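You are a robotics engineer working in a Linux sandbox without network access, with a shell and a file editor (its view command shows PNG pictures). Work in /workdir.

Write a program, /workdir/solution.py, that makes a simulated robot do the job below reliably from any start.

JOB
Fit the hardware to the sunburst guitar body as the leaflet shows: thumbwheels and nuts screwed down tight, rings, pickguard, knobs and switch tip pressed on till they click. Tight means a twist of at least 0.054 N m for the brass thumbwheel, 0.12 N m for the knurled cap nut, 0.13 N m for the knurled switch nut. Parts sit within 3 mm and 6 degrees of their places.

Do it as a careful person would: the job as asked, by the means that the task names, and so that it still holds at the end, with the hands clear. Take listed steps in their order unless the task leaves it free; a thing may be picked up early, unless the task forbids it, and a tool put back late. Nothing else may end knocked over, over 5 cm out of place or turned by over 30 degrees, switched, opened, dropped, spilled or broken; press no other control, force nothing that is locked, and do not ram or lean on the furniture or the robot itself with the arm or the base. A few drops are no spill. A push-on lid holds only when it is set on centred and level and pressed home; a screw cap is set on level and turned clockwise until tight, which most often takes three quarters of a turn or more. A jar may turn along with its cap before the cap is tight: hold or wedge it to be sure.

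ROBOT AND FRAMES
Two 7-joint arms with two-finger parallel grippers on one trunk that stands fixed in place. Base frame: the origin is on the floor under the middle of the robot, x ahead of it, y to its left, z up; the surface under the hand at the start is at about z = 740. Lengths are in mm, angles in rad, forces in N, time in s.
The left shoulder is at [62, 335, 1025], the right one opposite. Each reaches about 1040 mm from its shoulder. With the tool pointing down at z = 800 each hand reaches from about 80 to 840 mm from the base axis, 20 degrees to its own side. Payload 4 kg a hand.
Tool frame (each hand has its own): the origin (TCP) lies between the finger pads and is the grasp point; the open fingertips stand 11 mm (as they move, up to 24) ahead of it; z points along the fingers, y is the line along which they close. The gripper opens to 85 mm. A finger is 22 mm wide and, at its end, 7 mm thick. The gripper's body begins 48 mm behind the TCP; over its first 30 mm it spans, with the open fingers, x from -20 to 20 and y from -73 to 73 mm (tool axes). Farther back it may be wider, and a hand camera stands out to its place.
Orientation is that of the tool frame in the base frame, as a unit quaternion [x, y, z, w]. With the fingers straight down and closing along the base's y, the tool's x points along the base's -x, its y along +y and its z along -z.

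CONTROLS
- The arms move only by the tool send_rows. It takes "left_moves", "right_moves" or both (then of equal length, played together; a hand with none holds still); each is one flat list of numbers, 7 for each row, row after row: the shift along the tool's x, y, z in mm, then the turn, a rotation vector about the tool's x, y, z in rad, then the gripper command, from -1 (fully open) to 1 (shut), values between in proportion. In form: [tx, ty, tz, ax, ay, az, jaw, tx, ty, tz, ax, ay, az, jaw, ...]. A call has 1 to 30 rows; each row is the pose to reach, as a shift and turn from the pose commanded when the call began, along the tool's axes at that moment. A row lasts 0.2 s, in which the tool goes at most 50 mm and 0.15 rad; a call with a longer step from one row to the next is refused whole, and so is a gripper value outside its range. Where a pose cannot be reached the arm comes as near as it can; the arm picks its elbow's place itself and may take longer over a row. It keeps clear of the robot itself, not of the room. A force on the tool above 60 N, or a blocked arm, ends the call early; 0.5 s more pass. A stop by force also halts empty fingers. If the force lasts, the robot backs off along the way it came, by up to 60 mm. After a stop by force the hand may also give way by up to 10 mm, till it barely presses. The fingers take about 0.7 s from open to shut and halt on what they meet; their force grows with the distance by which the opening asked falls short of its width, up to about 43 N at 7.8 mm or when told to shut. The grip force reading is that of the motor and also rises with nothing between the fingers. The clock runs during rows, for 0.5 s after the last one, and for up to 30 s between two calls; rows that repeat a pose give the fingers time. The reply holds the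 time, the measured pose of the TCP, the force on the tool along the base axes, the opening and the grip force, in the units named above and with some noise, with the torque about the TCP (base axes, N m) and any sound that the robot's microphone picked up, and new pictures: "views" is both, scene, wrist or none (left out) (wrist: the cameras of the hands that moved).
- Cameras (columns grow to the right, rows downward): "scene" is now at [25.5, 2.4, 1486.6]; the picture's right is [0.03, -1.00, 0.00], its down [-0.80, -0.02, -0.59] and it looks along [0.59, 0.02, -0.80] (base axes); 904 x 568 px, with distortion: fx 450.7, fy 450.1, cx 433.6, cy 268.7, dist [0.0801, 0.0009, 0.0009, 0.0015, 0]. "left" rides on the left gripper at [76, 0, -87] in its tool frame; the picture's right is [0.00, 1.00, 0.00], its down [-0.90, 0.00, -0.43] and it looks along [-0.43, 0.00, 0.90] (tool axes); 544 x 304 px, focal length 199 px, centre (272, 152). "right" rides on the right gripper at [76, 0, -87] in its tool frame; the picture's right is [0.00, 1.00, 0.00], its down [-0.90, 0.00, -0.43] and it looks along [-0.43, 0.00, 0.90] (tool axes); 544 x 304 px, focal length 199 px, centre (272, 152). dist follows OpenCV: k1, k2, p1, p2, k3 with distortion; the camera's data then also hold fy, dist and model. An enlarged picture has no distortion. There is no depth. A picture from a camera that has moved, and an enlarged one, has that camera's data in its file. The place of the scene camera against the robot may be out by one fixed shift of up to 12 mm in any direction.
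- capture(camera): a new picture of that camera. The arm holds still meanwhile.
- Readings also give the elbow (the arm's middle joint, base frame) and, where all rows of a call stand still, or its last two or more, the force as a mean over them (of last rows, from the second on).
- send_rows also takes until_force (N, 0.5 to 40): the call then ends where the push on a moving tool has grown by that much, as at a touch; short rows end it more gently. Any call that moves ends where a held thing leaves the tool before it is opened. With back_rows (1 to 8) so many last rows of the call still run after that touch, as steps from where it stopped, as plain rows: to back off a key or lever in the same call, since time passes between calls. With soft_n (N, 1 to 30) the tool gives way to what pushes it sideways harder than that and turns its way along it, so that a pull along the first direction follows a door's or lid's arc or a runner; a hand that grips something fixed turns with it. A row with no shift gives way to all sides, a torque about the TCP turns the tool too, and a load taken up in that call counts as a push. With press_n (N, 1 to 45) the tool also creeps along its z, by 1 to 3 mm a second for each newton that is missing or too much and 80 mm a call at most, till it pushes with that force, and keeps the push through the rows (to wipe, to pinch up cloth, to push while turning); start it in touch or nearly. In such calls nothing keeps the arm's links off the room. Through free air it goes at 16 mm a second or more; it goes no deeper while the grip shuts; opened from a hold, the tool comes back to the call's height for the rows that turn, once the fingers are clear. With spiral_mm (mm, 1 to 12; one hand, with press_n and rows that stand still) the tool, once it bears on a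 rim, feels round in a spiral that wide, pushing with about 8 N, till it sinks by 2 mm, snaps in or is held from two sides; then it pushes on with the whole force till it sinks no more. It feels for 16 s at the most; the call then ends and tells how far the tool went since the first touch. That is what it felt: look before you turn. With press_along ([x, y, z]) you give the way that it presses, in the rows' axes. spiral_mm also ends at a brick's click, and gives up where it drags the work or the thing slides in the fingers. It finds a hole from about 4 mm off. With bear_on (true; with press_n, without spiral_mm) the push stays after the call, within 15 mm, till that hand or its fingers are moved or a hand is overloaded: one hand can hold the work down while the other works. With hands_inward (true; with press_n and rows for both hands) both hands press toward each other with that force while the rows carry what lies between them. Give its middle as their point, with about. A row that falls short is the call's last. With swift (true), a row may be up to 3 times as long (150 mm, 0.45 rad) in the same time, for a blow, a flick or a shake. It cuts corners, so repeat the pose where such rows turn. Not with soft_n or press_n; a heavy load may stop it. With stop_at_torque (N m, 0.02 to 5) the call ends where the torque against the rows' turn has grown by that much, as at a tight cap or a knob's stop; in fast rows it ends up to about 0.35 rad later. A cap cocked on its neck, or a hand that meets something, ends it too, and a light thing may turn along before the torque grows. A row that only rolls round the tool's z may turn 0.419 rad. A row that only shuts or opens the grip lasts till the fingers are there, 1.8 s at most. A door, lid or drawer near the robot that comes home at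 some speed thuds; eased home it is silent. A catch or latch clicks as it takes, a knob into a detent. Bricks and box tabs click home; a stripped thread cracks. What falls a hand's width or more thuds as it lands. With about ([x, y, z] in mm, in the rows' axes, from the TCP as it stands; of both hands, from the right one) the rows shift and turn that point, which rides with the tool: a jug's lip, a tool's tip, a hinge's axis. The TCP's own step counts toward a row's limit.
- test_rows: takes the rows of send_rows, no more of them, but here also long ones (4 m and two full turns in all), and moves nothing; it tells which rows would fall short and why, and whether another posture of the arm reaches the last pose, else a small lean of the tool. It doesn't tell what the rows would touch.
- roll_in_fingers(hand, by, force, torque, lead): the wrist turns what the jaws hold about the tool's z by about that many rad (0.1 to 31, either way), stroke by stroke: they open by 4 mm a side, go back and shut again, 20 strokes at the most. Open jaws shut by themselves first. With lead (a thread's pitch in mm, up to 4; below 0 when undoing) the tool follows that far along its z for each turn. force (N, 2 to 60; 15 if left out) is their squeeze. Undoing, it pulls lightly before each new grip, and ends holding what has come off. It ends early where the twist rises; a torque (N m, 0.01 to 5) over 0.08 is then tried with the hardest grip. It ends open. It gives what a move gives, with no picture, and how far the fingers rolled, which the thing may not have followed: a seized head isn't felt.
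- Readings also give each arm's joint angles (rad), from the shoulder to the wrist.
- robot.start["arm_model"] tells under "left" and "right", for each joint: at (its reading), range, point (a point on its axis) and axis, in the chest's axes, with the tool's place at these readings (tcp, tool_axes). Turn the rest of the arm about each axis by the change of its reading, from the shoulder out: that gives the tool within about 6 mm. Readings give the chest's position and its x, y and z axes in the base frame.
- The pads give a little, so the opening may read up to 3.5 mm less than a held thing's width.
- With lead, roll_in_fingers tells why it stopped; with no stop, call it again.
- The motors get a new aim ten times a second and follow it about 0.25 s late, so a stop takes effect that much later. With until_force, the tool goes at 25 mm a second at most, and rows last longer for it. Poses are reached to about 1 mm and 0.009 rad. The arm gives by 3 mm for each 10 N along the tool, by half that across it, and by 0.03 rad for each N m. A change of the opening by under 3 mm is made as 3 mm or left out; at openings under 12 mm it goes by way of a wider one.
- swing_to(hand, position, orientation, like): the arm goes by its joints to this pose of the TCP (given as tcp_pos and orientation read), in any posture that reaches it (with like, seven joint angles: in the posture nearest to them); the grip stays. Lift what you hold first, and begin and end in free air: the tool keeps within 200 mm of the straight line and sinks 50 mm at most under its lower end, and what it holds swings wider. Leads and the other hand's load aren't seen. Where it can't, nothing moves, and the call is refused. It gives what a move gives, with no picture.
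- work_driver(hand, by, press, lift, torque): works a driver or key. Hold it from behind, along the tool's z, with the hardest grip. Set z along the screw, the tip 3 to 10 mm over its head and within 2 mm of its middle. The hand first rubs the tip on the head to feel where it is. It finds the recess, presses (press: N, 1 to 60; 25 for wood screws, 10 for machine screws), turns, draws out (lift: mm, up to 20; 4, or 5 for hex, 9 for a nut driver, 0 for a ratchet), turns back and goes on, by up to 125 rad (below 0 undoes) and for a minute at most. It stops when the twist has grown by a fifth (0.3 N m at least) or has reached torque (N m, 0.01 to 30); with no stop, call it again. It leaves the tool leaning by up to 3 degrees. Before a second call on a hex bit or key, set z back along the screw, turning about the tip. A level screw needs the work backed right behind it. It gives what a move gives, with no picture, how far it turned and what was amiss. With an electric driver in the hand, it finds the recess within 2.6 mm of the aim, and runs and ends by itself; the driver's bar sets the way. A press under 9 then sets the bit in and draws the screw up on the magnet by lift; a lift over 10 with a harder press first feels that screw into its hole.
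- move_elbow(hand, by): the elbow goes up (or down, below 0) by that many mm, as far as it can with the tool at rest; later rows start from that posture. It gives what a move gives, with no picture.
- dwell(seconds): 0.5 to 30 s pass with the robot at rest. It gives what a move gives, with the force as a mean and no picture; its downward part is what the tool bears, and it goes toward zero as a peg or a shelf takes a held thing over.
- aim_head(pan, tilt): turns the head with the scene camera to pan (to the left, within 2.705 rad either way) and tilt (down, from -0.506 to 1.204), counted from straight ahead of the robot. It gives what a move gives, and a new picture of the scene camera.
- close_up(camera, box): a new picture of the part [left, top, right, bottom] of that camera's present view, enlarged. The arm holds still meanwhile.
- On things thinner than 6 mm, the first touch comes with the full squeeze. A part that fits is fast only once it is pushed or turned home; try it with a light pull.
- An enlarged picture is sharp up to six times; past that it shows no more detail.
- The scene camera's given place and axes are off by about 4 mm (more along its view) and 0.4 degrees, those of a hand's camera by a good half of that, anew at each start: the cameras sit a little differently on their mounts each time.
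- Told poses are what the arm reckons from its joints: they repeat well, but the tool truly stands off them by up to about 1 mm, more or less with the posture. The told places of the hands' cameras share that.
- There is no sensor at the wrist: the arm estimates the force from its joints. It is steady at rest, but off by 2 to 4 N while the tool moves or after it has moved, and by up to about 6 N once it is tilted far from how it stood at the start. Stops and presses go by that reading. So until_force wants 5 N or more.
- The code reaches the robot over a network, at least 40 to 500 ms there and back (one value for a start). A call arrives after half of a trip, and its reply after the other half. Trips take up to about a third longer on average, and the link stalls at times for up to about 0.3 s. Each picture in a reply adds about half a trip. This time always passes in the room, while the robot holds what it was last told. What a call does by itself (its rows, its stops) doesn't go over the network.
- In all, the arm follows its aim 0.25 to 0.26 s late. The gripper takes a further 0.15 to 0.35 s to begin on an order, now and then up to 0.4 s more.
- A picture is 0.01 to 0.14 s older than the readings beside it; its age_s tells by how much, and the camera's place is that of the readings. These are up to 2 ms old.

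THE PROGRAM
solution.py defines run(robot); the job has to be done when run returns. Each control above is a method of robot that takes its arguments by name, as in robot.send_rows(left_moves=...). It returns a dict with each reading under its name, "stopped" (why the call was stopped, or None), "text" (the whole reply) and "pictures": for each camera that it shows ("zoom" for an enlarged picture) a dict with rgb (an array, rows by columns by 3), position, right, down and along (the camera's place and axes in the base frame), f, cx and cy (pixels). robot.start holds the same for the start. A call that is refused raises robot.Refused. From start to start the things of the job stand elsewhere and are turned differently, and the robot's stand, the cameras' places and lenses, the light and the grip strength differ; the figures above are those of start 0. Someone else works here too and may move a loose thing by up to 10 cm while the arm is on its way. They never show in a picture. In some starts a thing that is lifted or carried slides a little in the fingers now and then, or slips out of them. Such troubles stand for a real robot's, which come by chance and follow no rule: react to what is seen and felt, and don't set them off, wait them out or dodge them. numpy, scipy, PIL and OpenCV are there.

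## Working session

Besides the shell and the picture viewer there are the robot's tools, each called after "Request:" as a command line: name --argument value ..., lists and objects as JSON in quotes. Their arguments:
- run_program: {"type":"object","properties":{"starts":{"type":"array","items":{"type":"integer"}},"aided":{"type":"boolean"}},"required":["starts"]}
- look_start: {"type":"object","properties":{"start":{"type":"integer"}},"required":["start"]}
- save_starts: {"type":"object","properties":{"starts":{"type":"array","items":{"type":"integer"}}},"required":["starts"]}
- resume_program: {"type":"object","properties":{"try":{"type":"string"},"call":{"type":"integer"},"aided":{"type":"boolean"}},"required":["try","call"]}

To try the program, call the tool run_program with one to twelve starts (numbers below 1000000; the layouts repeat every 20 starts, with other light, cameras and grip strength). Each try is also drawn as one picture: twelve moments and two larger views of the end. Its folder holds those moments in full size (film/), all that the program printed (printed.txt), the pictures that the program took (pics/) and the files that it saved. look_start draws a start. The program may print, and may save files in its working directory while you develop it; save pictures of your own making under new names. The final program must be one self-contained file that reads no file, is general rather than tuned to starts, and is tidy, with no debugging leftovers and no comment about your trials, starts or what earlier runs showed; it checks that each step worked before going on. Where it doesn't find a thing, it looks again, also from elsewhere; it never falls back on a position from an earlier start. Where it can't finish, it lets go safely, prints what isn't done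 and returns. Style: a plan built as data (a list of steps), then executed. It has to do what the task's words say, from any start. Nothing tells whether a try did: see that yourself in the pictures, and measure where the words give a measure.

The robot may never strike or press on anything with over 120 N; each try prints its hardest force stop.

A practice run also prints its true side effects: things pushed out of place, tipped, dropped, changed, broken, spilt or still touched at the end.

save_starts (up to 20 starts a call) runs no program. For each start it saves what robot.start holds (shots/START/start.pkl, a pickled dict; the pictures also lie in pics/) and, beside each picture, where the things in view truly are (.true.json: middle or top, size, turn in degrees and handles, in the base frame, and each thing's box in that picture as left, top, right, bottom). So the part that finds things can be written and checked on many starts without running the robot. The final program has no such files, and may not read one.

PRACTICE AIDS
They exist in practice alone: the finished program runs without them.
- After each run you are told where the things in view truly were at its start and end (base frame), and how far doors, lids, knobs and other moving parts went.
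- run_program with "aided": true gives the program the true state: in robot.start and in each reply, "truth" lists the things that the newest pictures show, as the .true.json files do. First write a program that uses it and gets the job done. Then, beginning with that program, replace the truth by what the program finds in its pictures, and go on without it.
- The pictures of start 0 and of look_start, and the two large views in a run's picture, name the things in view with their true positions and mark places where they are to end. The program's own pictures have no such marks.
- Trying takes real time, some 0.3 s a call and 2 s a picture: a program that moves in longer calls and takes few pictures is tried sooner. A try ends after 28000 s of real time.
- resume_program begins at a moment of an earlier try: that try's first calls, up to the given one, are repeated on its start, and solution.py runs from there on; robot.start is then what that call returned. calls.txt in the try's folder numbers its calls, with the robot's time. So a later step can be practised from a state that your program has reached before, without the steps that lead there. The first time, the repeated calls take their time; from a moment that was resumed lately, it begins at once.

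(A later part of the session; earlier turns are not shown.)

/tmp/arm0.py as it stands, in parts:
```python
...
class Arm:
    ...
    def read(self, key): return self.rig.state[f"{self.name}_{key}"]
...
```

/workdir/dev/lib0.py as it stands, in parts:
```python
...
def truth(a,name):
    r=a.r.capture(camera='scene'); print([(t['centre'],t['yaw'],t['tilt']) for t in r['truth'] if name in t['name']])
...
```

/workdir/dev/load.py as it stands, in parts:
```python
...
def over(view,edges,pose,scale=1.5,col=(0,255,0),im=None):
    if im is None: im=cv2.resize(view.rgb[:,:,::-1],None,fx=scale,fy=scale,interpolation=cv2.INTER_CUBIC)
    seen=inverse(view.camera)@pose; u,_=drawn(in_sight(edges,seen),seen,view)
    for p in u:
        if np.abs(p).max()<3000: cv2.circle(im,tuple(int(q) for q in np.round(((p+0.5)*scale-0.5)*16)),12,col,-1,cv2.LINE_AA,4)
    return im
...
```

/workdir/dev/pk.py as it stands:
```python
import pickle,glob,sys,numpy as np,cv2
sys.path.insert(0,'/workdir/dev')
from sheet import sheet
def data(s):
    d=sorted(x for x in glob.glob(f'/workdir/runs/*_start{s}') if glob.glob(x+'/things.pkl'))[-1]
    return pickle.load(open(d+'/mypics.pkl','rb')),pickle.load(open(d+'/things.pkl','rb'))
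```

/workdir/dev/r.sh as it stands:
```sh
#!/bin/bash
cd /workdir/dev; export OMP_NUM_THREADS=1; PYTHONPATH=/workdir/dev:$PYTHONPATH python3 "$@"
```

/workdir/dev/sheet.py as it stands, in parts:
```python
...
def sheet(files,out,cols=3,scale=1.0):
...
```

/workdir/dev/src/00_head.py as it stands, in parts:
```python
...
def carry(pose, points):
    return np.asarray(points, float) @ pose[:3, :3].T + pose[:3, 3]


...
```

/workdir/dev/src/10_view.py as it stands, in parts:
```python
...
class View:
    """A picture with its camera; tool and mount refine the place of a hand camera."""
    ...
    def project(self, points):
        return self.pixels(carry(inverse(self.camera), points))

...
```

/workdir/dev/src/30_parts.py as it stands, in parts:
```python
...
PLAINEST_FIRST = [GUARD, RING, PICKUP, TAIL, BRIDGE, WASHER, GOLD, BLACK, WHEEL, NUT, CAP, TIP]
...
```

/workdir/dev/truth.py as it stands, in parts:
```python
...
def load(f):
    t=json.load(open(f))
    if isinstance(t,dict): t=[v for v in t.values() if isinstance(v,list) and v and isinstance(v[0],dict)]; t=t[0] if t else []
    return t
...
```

View /workdir/runs/014_start9/film.png

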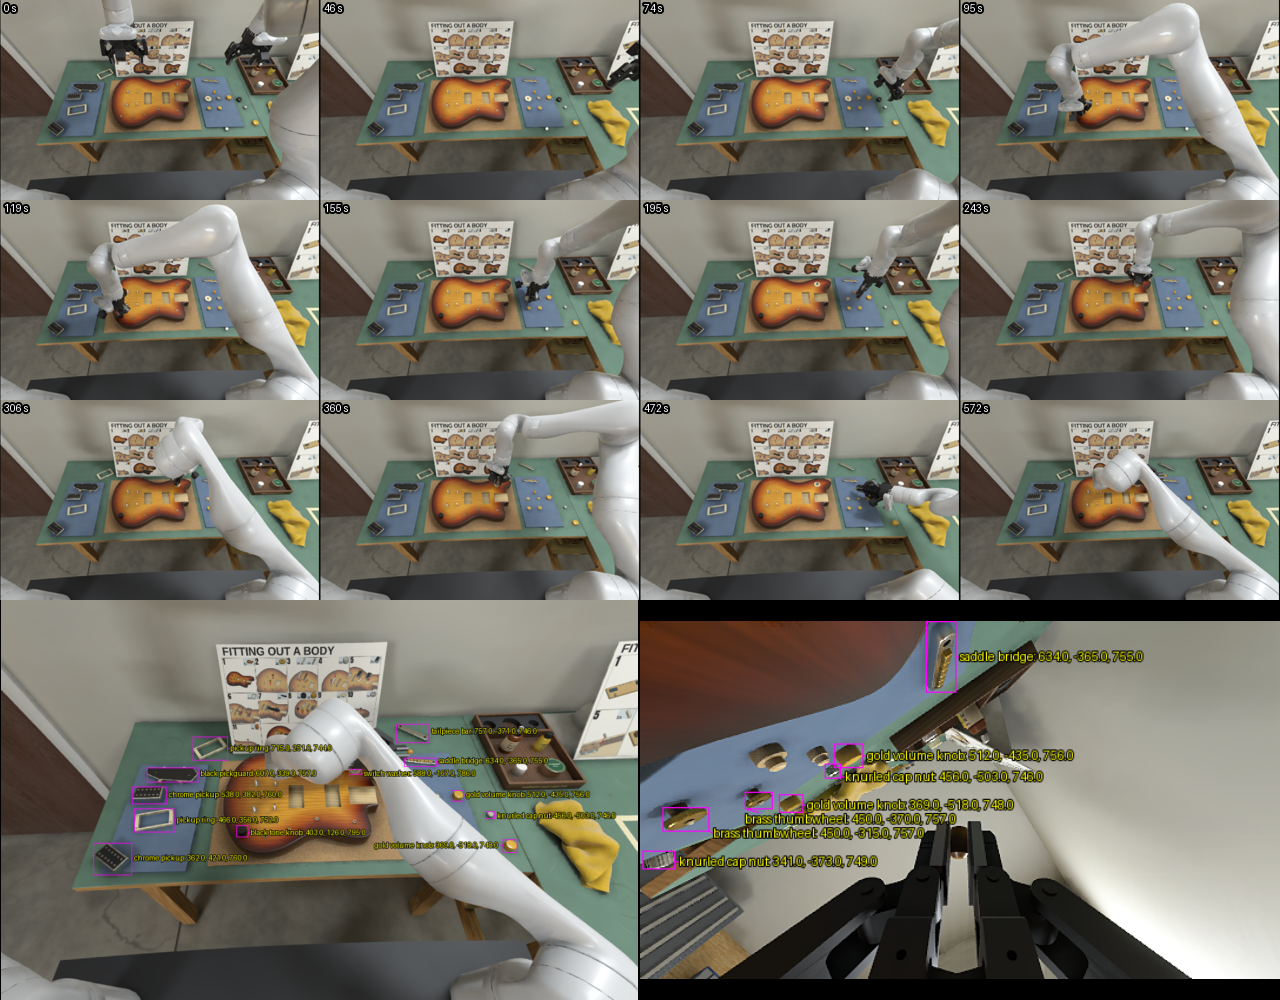

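```bash
cd /workdir/runs; grep -l roll_in */calls.txt; for d in 00[5-9]_start0 01[0-2]_start0; do grep -i -h -E "roll|twist" $d/printed.txt | cut -c1-330 | head -5; done; sed -n 12,24p 014_start0/log.txt | cut -c1-150; sed -n 120,132p 014_start0/calls.txt | cut -c1-200
```

```text
005_start0/calls.txt
010_start0/calls.txt
[79.9/145] roll [515.2, 100.9, 815.8] yaw -3.076 F [-1.5, 0.4, 1.1] T [-0.03, 0.0, 0.06] w 26.5 f 0.1 q7 -0.689 None ['fingers rolled: 12.008', 'strokes: 5']
[141.8/251] roll [516.6, 102.4, 818.6] yaw -2.384 F [0.2, 0.8, 1.5] T [-0.17, 0.16, -0.08] w 4.3 f 39.6 q7 -0.079 the grip shut on nothing ['fingers rolled: 11.868', 'strokes: 5', 'stopped: the grip shut on nothing']
[188.5/327] roll [515.8, 101.5, 818.8] yaw -2.939 F [0.2, 0.9, 0.3] T [-0.24, -0.09, 0.08] w 12.9 f 0.1 q7 -0.562 the twist at the wrist rose to the torque asked for ['fingers rolled: 6.789', 'strokes: 5', 'stopped: the twist at the wrist rose to the torque asked for']
fingers rolled: 6.789
stopped: the twist at the wrist rose to the torque asked for
[231.3/88] roll [514.4, 100.6, 812.1] yaw 0.224 F [-0.2, -0.6, 0.8] T [0.08, -0.12, -0.13] w 27.7 f 0.1 q7 2.136 the twist at the wrist rose to the torque asked for ['fingers rolled: 0.0', 'strokes: 2', 'stopped: the twist at the wrist rose to the torque asked for']
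[242.9/106] roll [514.1, 100.7, 812.1] yaw 0.233 F [0.7, 0.7, 0.2] T [-0.25, 0.02, -0.04] w 27.7 f 0.1 q7 2.149 the twist at the wrist rose to the torque asked for ['fingers rolled: 0.0', 'strokes: 2', 'stopped: the twist at the wrist rose to the torque asked for']
[39 98s]     r [('until_force', 7)] [515.3 103.6 818.3] F [-1.9, 1.1, 2.1] Tz -0.02 w 17.60 q7 -1.97 el 1256 []
[46 106s]    inspect shift [-0.59  0.    4.72] turn [-0.  0.  0.] sup 0.62
[52 123s]     r [('until_force', 8)] [515.7 101.3 811.7] F [0.2, 0.3, 1.3] Tz -0.09 w 26.90 q7 2.22 el 1223 []
[53 130s]     r [('stop_at_torque', 0.26)] [515.5 101.5 811.2] F [0.6, -0.8, 1.7] Tz 0.00 w 17.60 q7 -2.03 el 1184 []
[57 143s]     r [('stop_at_torque', 0.26)] [515.7 100.8 811.7] F [1.9, -2.8, -0.6] Tz -0.08 w 18.70 q7 -2.10 el 1207 []
[61 159s]     r [('stop_at_torque', 0.26)] [515.8 101.6 811.5] F [0.6, 1.6, 0.6] Tz -0.07 w 17.60 q7 -2.06 el 1195 []
[65 176s]     r [('stop_at_torque', 0.26)] [515.7 101.7 812. ] F [1.9, -0.5, 0.9] Tz -0.04 w 18.70 q7 -2.05 el 1188 []
[69 189s]     r [('stop_at_torque', 0.26)] [515.5 101.2 812.3] F [0.7, -1.1, -0.3] Tz -0.08 w 17.60 q7 -2.03 el 1183 []
[73 203s]     r [('stop_at_torque', 0.26)] [515.4 101.1 811. ] F [-0.5, -0.7, 1.2] Tz -0.15 w 18.70 q7 -2.07 el 1198 []
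[77 217s]     r [('stop_at_torque', 0.26)] [515.4 101.1 811.8] F [4.3, 0.3, 0.8] Tz -0.20 w 17.60 q7 -2.04 el 1190 []
[81 228s]     r [('stop_at_torque', 0.26)] [515.5 101.  811.8] F [0.1, -0.3, 0.8] Tz 0.04 w 18.30 q7 0.73 el 1260 ['stopped in row 11 (right hand): th
[85 236s]     r [('stop_at_torque', 0.26)] [515.2 101.2 810.8] F [-0.3, 1.2, 0.6] Tz -0.12 w 17.60 q7 1.63 el 1220 ['stopped in row 7 (right hand): th
[92 244s]    inspect shift [-0.64  0.06  0.03] turn [ 0.  -0.1  0. ] sup 0.65
120 291.1 s close_up
121 292.8 s send_rows
122 294.6 s send_rows
123 296.0 s send_rows
124 297.6 s send_rows
125 300.3 s send_rows
126 307.2 s send_rows
127 308.4 s send_rows
128 313.8 s send_rows
129 315.0 s send_rows
130 322.6 s send_rows
131 324.5 s send_rows
132 329.8 s send_rows
```

```bash
cd /workdir/dev; cat > runview.py <<'E'
from load import *
import json
KIND={k.name:k for k in PLAINEST_FIRST}
class Run:
    def __init__(s,name):
        s.d=sorted(glob.glob(f'/workdir/runs/*{name}'))[-1]; s.fits,s.truth=pickle.load(open(s.d+'/fits.pkl','rb'))
    def rgb(s,n):
        f=glob.glob(f'{s.d}/pics/{n:03d}_*.png')[0]; return cv2.imread(f)[:,:,::-1].copy()
    def view(s,v):
        V=View.__new__(View); V.__dict__.update(v); V.rgb=s.rgb(v['n']); V.smooth=cv2.GaussianBlur(20*np.sqrt(V.rgb.astype(np.float32)+8),(0,0),0.8); return V
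    def un(s,x):
        if isinstance(x,dict) and 'told' in x: return s.view(x)
        if isinstance(x,str): return KIND.get(x,x)
        if isinstance(x,list): return [s.un(y) for y in x]
        return x
    def get(s,name,n=None,who=None):
        return [(f[1],s.un(f[2]),f[3],s.un(f[4])) for f in s.fits if f[0]==name and (n is None or f[1]==n) and (who is None or f[5]==who)]
    def state(s,i): return pickle.load(open(f'{s.d}/state{i:02d}.pkl','rb'))
def crop(view,ims,pts,m=60,size=420):
    c=view.project(pts); lo=c.min(0)-m; hi=c.max(0)+m; mid=(lo+hi)/2; h=max(hi-lo)/2
    out=[]
    for im in ims:
        k=im.shape[1]/view.rgb.shape[1]; z=size/(2*h*k); M=np.float32([[z,0,size/2-z*k*mid[0]],[0,z,size/2-z*k*mid[1]]]); out.append(cv2.warpAffine(im,M,(size,size),flags=cv2.INTER_AREA))
    return out
E
cat > /tmp/a.py <<'E'
from runview import *
R=Run('014_start12'); ims=[]
for n,a,k,r in R.get('refit_held')[1:]:
    kind,v,p=a; print(n,v.rgb.shape,v.f)
    c=crop(v,[v.rgb[:,:,::-1],over(v,kind.edges,r[0],1,im=over(v,kind.edges,p,1,(0,0,255)))],carry(p,kind.shell))
    ims+=[(str(n),x) for x in c]
R=Run('014_start9')
for n,a,k,r in R.get('refit_held')[3:]:
    kind,v,p=a; print(n,v.rgb.shape,v.f,p.round(2))
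    c=crop(v,[over(v,kind.edges,r[0],1,im=over(v,kind.edges,p,1,(0,0,255)))],carry(p,kind.shell))
    ims+=[(str(n),x) for x in c]
sheet(ims,'/tmp/s.png',3,1)
E
./r.sh /tmp/a.py
```

```text
Traceback (most recent call last):
  File "/tmp/a.py", line 3, in <module>
    for n,a,k,r in R.get('refit_held')[1:]:
                   ~~~~~^^^^^^^^^^^^^^
  File "/workdir/dev/runview.py", line 17, in get
    return [(f[1],s.un(f[2]),f[3],s.un(f[4])) for f in s.fits if f[0]==name and (n is None or f[1]==n) and (who is None or f[5]==who)]
                  ~~~~^^^^^^
  File "/workdir/dev/runview.py", line 14, in un
    if isinstance(x,list): return [s.un(y) for y in x]
                                   ~~~~^^^
  File "/workdir/dev/runview.py", line 12, in un
    if isinstance(x,dict) and 'told' in x: return s.view(x)
                                                  ~~~~~~^^^
  File "/workdir/dev/runview.py", line 10, in view
    V=View.__new__(View); V.__dict__.update(v); V.rgb=s.rgb(v['n']); V.smooth=cv2.GaussianBlur(20*np.sqrt(V.rgb.astype(np.float32)+8),(0,0),0.8); return V
                                                      ~~~~~^^^^^^^^
  File "/workdir/dev/runview.py", line 8, in rgb
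    f=glob.glob(f'{s.d}/pics/{n:03d}_*.png')[0]; return cv2.imread(f)[:,:,::-1].copy()
      ~~~~~~~~~~~~~~~~~~~~~~~~~~~~~~~~~~~~~~^^^
IndexError: list index out of range
```

View /tmp/s.png

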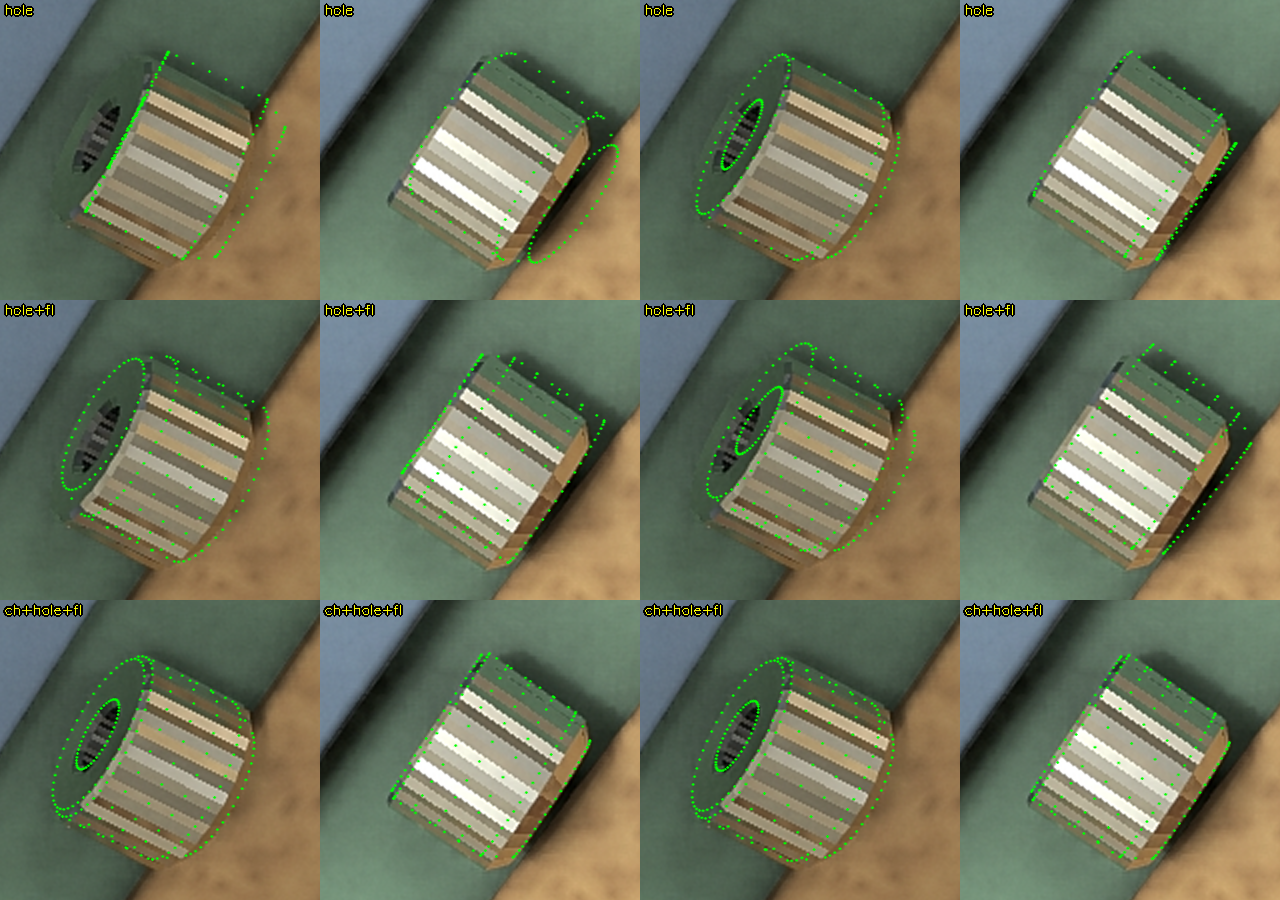

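```bash
cd /workdir/runs; ls 014_start12/pics | grep png | tr '\n' ' '; grep -c close_up 014_start12/calls.txt; grep close_up 014_start12/calls.txt | cut -d' ' -f1 | tr '\n' ' '; cat 014_start12/pics/006_zoom.json; du -sh 014*; df -h /workdir | tail -1
```

```text
000_left.png 000_right.png 000_scene.png 004_zoom.png 005_zoom.png 006_zoom.png 009_zoom.png 011_zoom.png 014_zoom.png 018_zoom.png 021_zoom.png 023_zoom.png 026_zoom.png 028_zoom.png 031_zoom.png 041_zoom.png 043_zoom.png 044_zoom.png 058_zoom.png 060_zoom.png 062_zoom.png 065_zoom.png 068_zoom.png 076_zoom.png 078_zoom.png 079_zoom.png 091_zoom.png 093_zoom.png 096_zoom.png 098_zoom.png 100_zoom.png 103_zoom.png 106_zoom.png 107_zoom.png 110_zoom.png 112_zoom.png 114_zoom.png 117_zoom.png 120_zoom.png 128_zoom.png 130_zoom.png 131_zoom.png 142_zoom.png 144_zoom.png 206_zoom.png 208_zoom.png 212_zoom.png 214_zoom.png 216_zoom.png 218_zoom.png 220_zoom.png 221_zoom.png 224_zoom.png 226_zoom.png 228_zoom.png 230_zoom.png 233_zoom.png 237_zoom.png 239_zoom.png 241_zoom.png 243_zoom.png 246_zoom.png 247_zoom.png 249_zoom.png 251_zoom.png 253_zoom.png 255_zoom.png 258_zoom.png 259_zoom.png 261_zoom.png 263_zoom.png 265_zoom.png 267_zoom.png 270_zoom.png 277_zoom.png 279_zoom.png 280_zoom.png 290_zoom.png 293_zoom.png 354_zoom.png 356_zoom.png 78
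3 4 5 7 9 11 14 16 18 20 22 24 32 34 35 45 47 49 51 53 60 62 63 73 75 77 79 81 83 85 86 88 90 92 94 96 103 105 106 116 118 173 175 178 180 182 184 186 187 189 191 193 195 197 201 203 205 207 209 210 212 214 216 218 220 221 223 225 227 229 231 238 240 241 251 253 310 312 {"position": [19.8, -3.9, 1480.6], "right": [-0.0508, -0.9987, 0.0], "down": [-0.8464, 0.043, -0.5308], "along": [0.5301, -0.0269, -0.8475], "f": 940.0, "cx": 54.4, "cy": 342.9, "age_s": 0.039}16M	014_start0
29M	014_start12
17M	014_start3
20M	014_start9
/dev/vda        252G  2.0G   80G   3% /
```

```bash
cd /workdir/dev; python3 - <<'E'
s=open('runview.py').read()
s=s.replace("""f=glob.glob(f'{s.d}/pics/{n:03d}_*.png')[0]; return""","""N=[int(l.split()[0]) for l in open(s.d+'/calls.txt') if 'close_up' in l]; F=sorted(glob.glob(s.d+'/pics/*_zoom.png'),key=lambda f:int(f.split('/')[-1].split('_')[0])); N=N[len(N)-len(F):]
        f=F[N.index(n)]; return""")
open('runview.py','w').write(s)
E
./r.sh /tmp/a.py
```

```text
63 (304, 544, 3) 974.3
106 (304, 544, 3) 915.2
241 (304, 544, 3) 943.8
180 (304, 544, 3) 974.3 [[   0.97   -0.26    0.    638.72]
 [   0.26    0.97   -0.   -184.38]
 [  -0.      0.      1.    839.95]
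 [   0.      0.      0.      1.  ]]
191 (304, 544, 3) 974.3 [[   0.34    0.44   -0.83  559.26]
 [   0.38    0.74    0.55 -374.28]
 [   0.86   -0.5     0.09  792.07]
 [   0.      0.      0.      1.  ]]
216 (304, 544, 3) 974.3 [[   0.96    0.27   -0.    547.18]
 [  -0.27    0.96   -0.   -147.93]
 [   0.      0.      1.    880.99]
 [   0.      0.      0.      1.  ]]
```

View /tmp/s.png

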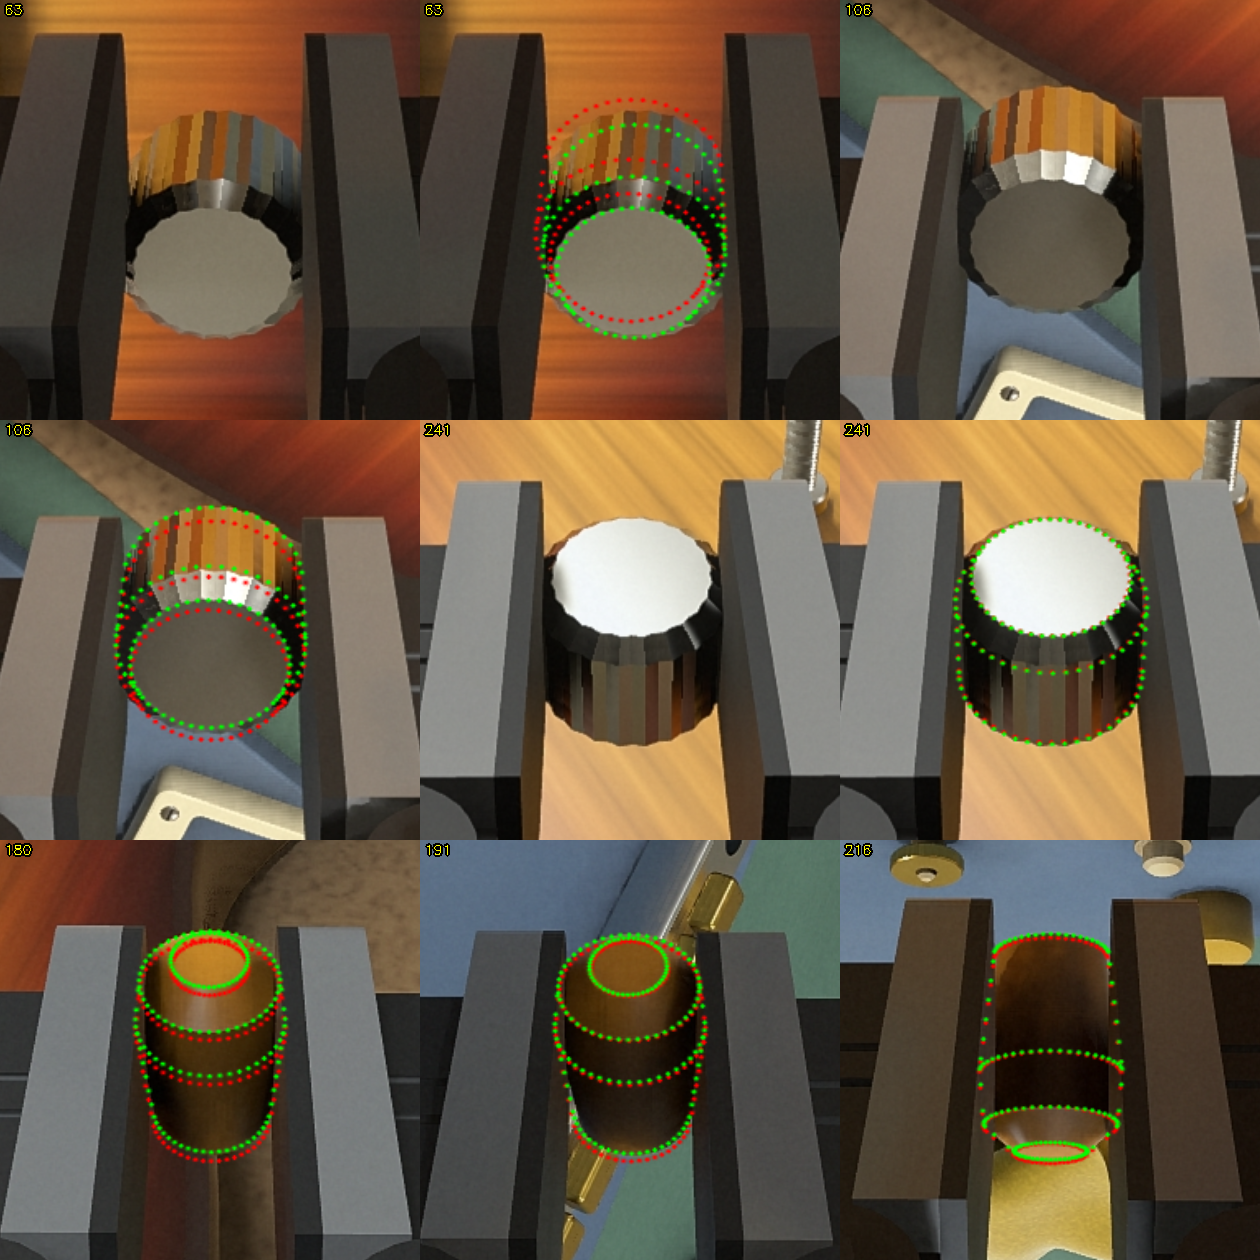

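```bash
cd /workdir/dev; cat > /tmp/a.py <<'E'
from runview import *
R=Run('014_start3'); ims=[]
for n,a,k,r in R.get('search',who='inspect')[-2:]:
    for v in a[1]: ims+=[(str(n),over(v,a[0],r[0],1.2))]
    print(n,r[0][:3,3],R.truth.get(n))
sheet(ims,'/tmp/s.png',2,1)
E
./r.sh /tmp/a.py | cut -c1-1500; grep -h "heard" ../runs/014*/log.txt | cut -c1-200
```

```text
115 [377.77 -49.35 791.21] [{'name': 'chrome pickup', 'centre': [453.0, 46.0, 786.0], 'size': [38.0, 70.0, 24.0], 'yaw': 90.0, 'tilt': 0, 'foot_top_z': [774.0, 798.0]}, {'name': 'chrome pickup', 'centre': [544.0, 500.0, 752.0], 'size': [38.0, 70.0, 24.0], 'yaw': 84.0, 'tilt': 0, 'foot_top_z': [740.0, 764.0]}, {'name': 'saddle bridge', 'centre': [337.0, -496.0, 747.0], 'size': [13.0, 89.0, 14.0], 'yaw': 78.0, 'tilt': 0, 'foot_top_z': [740.0, 753.0]}, {'name': 'tailpiece bar', 'centre': [560.0, -432.0, 751.0], 'size': [19.0, 103.0, 12.0], 'yaw': 36.0, 'tilt': 7, 'foot_top_z': [740.0, 763.0]}, {'name': 'switch washer', 'centre': [460.0, -275.0, 756.0], 'size': [34.0, 34.0, 2.0], 'yaw': -90.0, 'tilt': 0, 'foot_top_z': [755.0, 757.0]}, {'name': 'pickup ring', 'centre': [453.0, 47.0, 789.0], 'size': [47.0, 89.0, 8.0], 'yaw': -90.0, 'tilt': 0, 'foot_top_z': [785.0, 793.0]}, {'name': 'pickup ring', 'centre': [677.0, 450.0, 744.0], 'size': [47.0, 89.0, 8.0], 'yaw': 162.0, 'tilt': 0, 'foot_top_z': [740.0, 748.0]}, {'name': 'black pickguard', 'centre': [377.0, -46.0, 794.0], 'size': [140.0, 48.0, 3.0], 'yaw': -90.0, 'tilt': 0, 'foot_top_z': [792.0, 795.0]}, {'name': 'brass thumbwheel', 'centre': [400.0, -320.0, 757.0], 'size': [19.0, 19.0, 4.0], 'yaw': -90.0, 'tilt': 0, 'foot_top_z': [755.0, 759.0]}, {'name': 'knurled cap nut', 'centre': [456.0, -458.0, 746.0], 'size': [16.0, 16.0, 12.0], 'yaw': 135.0, 'tilt': 0, 'foot_top_z':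 [740.0, 752.0]}, {'name': 'brass thumbwheel', 'centre': [400
127 [378.17 -49.01 791.3 ] [{'name': 'chrome pickup', 'centre': [453.0, 46.0, 786.0], 'size': [38.0, 70.0, 24.0], 'yaw': 90.0, 'tilt': 0, 'foot_top_z': [774.0, 798.0]}, {'name': 'chrome pickup', 'centre': [544.0, 500.0, 752.0], 'size': [38.0, 70.0, 24.0], 'yaw': 84.0, 'tilt': 0, 'foot_top_z': [740.0, 764.0]}, {'name': 'saddle bridge', 'centre': [337.0, -496.0, 747.0], 'size': [13.0, 89.0, 14.0], 'yaw': 78.0, 'tilt': 0, 'foot_top_z': [740.0, 753.0]}, {'name': 'tailpiece bar', 'centre': [560.0, -432.0, 751.0], 'size': [19.0, 103.0, 12.0], 'yaw': 36.0, 'tilt': 7, 'foot_top_z': [740.0, 763.0]}, {'name': 'switch washer', 'centre': [460.0, -275.0, 756.0], 'size': [34.0, 34.0, 2.0], 'yaw': -90.0, 'tilt': 0, 'foot_top_z': [755.0, 757.0]}, {'name': 'pickup ring', 'centre': [453.0, 47.0, 789.0], 'size': [47.0, 89.0, 8.0], 'yaw': -90.0, 'tilt': 0, 'foot_top_z': [785.0, 793.0]}, {'name': 'pickup ring', 'centre': [677.0, 450.0, 744.0], 'size': [47.0, 89.0, 8.0], 'yaw': 162.0, 'tilt': 0, 'foot_top_z': [740.0, 748.0]}, {'name': 'black pickguard', 'centre': [377.0, -46.0, 793.0], 'size': [140.0, 48.0, 3.0], 'yaw': -90.0, 'tilt': 0, 'foot_top_z': [791.0, 794.0]}, {'name': 'brass thumbwheel', 'centre': [400.0, -320.0, 757.0], 'size': [19.0, 19.0, 4.0], 'yaw': -90.0, 'tilt': 0, 'foot_top_z': [755.0, 759.0]}, {'name': 'knurled cap nut', 'centre': [456.0, -458.0, 746.0], 'size': [16.0, 16.0, 12.0], 'yaw': 135.0, 'tilt': 0, 'foot_top_z': [740.0, 752.0]}, {'name': 'brass thumbwheel', 'centre': [400
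[81 179s]     l [('until_force', 30)] [453.5  45.8 814.8] F [0.5, 1.4, 2.1] Tz 0.03 w 45.60 q7 -0.55 el 1349 ['heard: snap', "stopped in row 28 (left hand): the force on the tool changed by as much as
[121 248s]     l [('until_force', 30)] [378.4 -49.5 818.2] F [-0.8, 0.3, 2.8] Tz 0.00 w 0.00 q7 -2.05 el 1334 ['heard: snap', "stopped in row 27 (left hand): the force on the tool changed by as much a
[52 125s]     r [('until_force', 30)] [402.5 128.5 825.3] F [-4.3, -6.0, 24.6] Tz 0.01 w 0.00 q7 1.29 el 1287 ['heard: snap']
```

View /tmp/s.png

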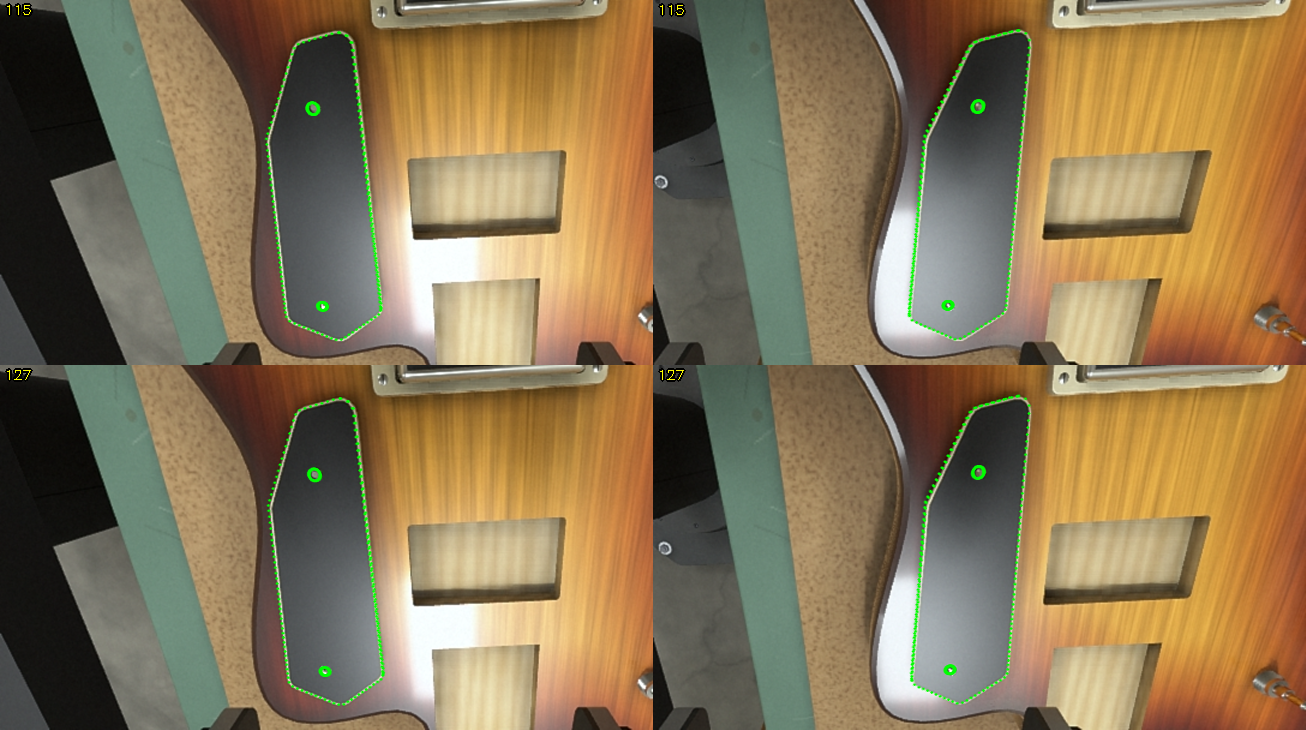

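```bash
cd /workdir/dev; cat > exp_head.py <<'E'
import numpy as np, re
from scipy.spatial.transform import Rotation
np.set_printoptions(precision=1,suppress=True)
def run(robot):
    S=dict(robot.start); H='right'
    def P(): return np.array(S[H+'_tcp_pos'])
    def R(): return Rotation.from_quat(S[H+'_orientation']).as_matrix()
    def send(rows,jaw=1,tag=None,**k):
        r=robot.send_rows(**{H+'_moves':[float(v) for x in rows for v in (*(list(x)+[0]*6)[:6],jaw)]},**k); S.update(r)
        if tag: print(tag,P(),np.array(S[H+'_ft_force']),S[H+'_gripper_width'],[l[:75].replace('the right tool went since the first touch','went').replace('(right hand)','') for l in r['text'].split('\n') if l.startswith(('heard','stopped')) or 'touch' in l])
        return r
    def to(p,pace,jaw=1,tag=None,**k):
        d=R().T@(np.array(p)-P()); n=min(27,int(np.linalg.norm(d)/pace)+1)
        return send([d*min(1,(i+1)/n) for i in range(n+2)],jaw,tag,**k)
E
cat exp_head.py - > ../solution.py <<'E'
    c=np.array([461.5,52,831.9]); print(P())
    for off in [(2.5,0),(0,2.5),(-2,-2),(0,-1.2),(0,0)]:
        o=c+[*off,0]; to(o+[0,0,4],2); to(o+[0,0,3],2)
        to(o-[0,0,4],0.8,tag='down %s'%(off,),until_force=7)
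        send([[0]*6]*8,tag='  spiral',press_n=9,spiral_mm=4,press_along=(-R()[2]).tolist())
        send([R().T@[0,0,z] for z in (2,4,6,8,8,8)],tag='  up')
E
```

```text
(no output)
```

Request:
resume_program --try "014_start12" --call 110 --aided true

```text
start 12: the program ran to its end; ended at 382 s after 25 calls; force stops 0; side effects: gb nut1 is still touched; picture: runs/015_start12/film.png
truly, at the start (base frame, mm): chrome pickup middle [372.0, 315.0, 760.0], turned -15.0 degrees; chrome pickup middle [450.0, 416.0, 752.0], turned -27.0 degrees; saddle bridge middle [711.0, -478.0, 747.0], turned -171.0 degrees; tailpiece bar middle [638.0, -460.0, 754.0], turned 48.0 degrees; switch washer middle [510.0, -375.0, 756.0], turned -90.0 degrees; pickup ring middle [358.0, 200.0, 752.0], turned 111.0 degrees; pickup ring middle [495.0, 201.0, 752.0], turned 41.0 degrees; black pickguard middle [626.0, 272.0, 757.0], turned -90.0 degrees; brass thumbwheel middle [450.0, -420.0, 757.0], turned -90.0 degrees; knurled cap nut middle [372.0, -321.0, 746.0], turned -109.0 degrees; brass thumbwheel middle [450.0, -365.0, 757.0], turned -90.0 degrees; knurled cap nut middle [653.0, -396.0, 754.0], turned -69.0 degrees; gold volume knob middle [529.0, -564.0, 748.0], turned 121.0 degrees; gold volume knob middle [310.0, -196.0, 748.0], turned 156.0 degrees; black tone knob middle [429.0, -555.0, 748.0], turned -16.0 degrees; knurled switch nut middle [510.0, -430.0, 758.0], turned -90.0 degrees
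truly, at the end (base frame, mm): chrome pickup middle [372.0, 315.0, 760.0], turned -15.0 degrees; chrome pickup middle [450.0, 416.0, 752.0], turned -27.0 degrees; saddle bridge middle [711.0, -478.0, 747.0], turned -171.0 degrees; tailpiece bar middle [501.0, 49.0, 794.0], turned -90.0 degrees; switch washer middle [510.0, -375.0, 756.0], turned -90.0 degrees; pickup ring middle [358.0, 200.0, 752.0], turned 111.0 degrees; pickup ring middle [495.0, 201.0, 752.0], turned 41.0 degrees; black pickguard middle [626.0, 272.0, 757.0], turned -90.0 degrees; brass thumbwheel middle [450.0, -420.0, 757.0], turned -90.0 degrees; knurled cap nut middle [424.0, 62.0, 794.0], turned -149.0 degrees; brass thumbwheel middle [450.0, -365.0, 757.0], turned -90.0 degrees; knurled cap nut middle [459.0, 49.0, 812.0], turned -23.0 degrees; gold volume knob middle [529.0, -564.0, 748.0], turned 121.0 degrees; gold volume knob middle [310.0, -196.0, 748.0], turned 156.0 degrees; black tone knob middle [429.0, -555.0, 748.0], turned -16.0 degrees; knurled switch nut middle [510.0, -430.0, 758.0], turned -90.0 degrees
[461.5  52.4 835.2]
down (2.5, 0) [464.9  52.4 832.8] [ 2.  -1.2  1.4] 15.8 ['stopped in row 10 : the force on the tool changed by as much as']
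  spiral [461.   49.8 829.6] [-3.6 -3.5  9.9] 15.1 ['went: [-3.7, -2.7, -2.7]']
  up [462.6  49.7 832.4] [ 0.5  0.8 -0.4] 15.1 []
down (0, 2.5) [461.8  54.7 831.1] [-1.3 -2.1  4.7] 15.1 []
  spiral [461.7  49.4 829.5] [ 2.9  1.1 -0.9] 15.1 ['went: [-0.1, -5.5, -1.5]', 'stopped in row 8 : it sank and bears again, or is held from two']
  up [461.3  49.4 837.8] [ 1.5  0.  -1.9] 15.1 []
down (-2, -2) [459.1  50.2 830.6] [ 0.8 -0.5  2.6] 15.1 ['stopped in row 9 : the force on the tool changed by as much as ']
  spiral [459.7  48.4 829.2] [2.3 0.9 0.2] 15.1 ['went: [0.5, -1.9, -1.2]', 'stopped in row 8 : it sank and bears again, or is held from two']
  up [459.6  48.3 837.2] [ 1.7  0.6 -0.9] 15.1 []
down (0, -1.2) [461.6  51.2 830.5] [ 0.1 -0.8  5.7] 15.1 []
  spiral [460.5  47.9 828.1] [2.3 0.2 0.5] 15.1 ['went: [-1.4, -3.5, -2.3]', 'stopped in row 8 : it sank and bears again, or is held from two']
  up [459.9  47.6 836.3] [ 0.8 -0.4  0.1] 15.1 []
down (0, 0) [461.7  51.9 829.3] [ 1.1 -1.6  3.8] 15.1 []
  spiral [461.1  48.4 827.5] [ 1.3  0.  -0.4] 15.1 ['went: [-0.7, -3.7, -1.9]', 'stopped in row 8 : it sank and bears again, or is held from two']
  up [460.7  48.  828.6] [  1.2   1.9 -17.3] 15.1 []
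```

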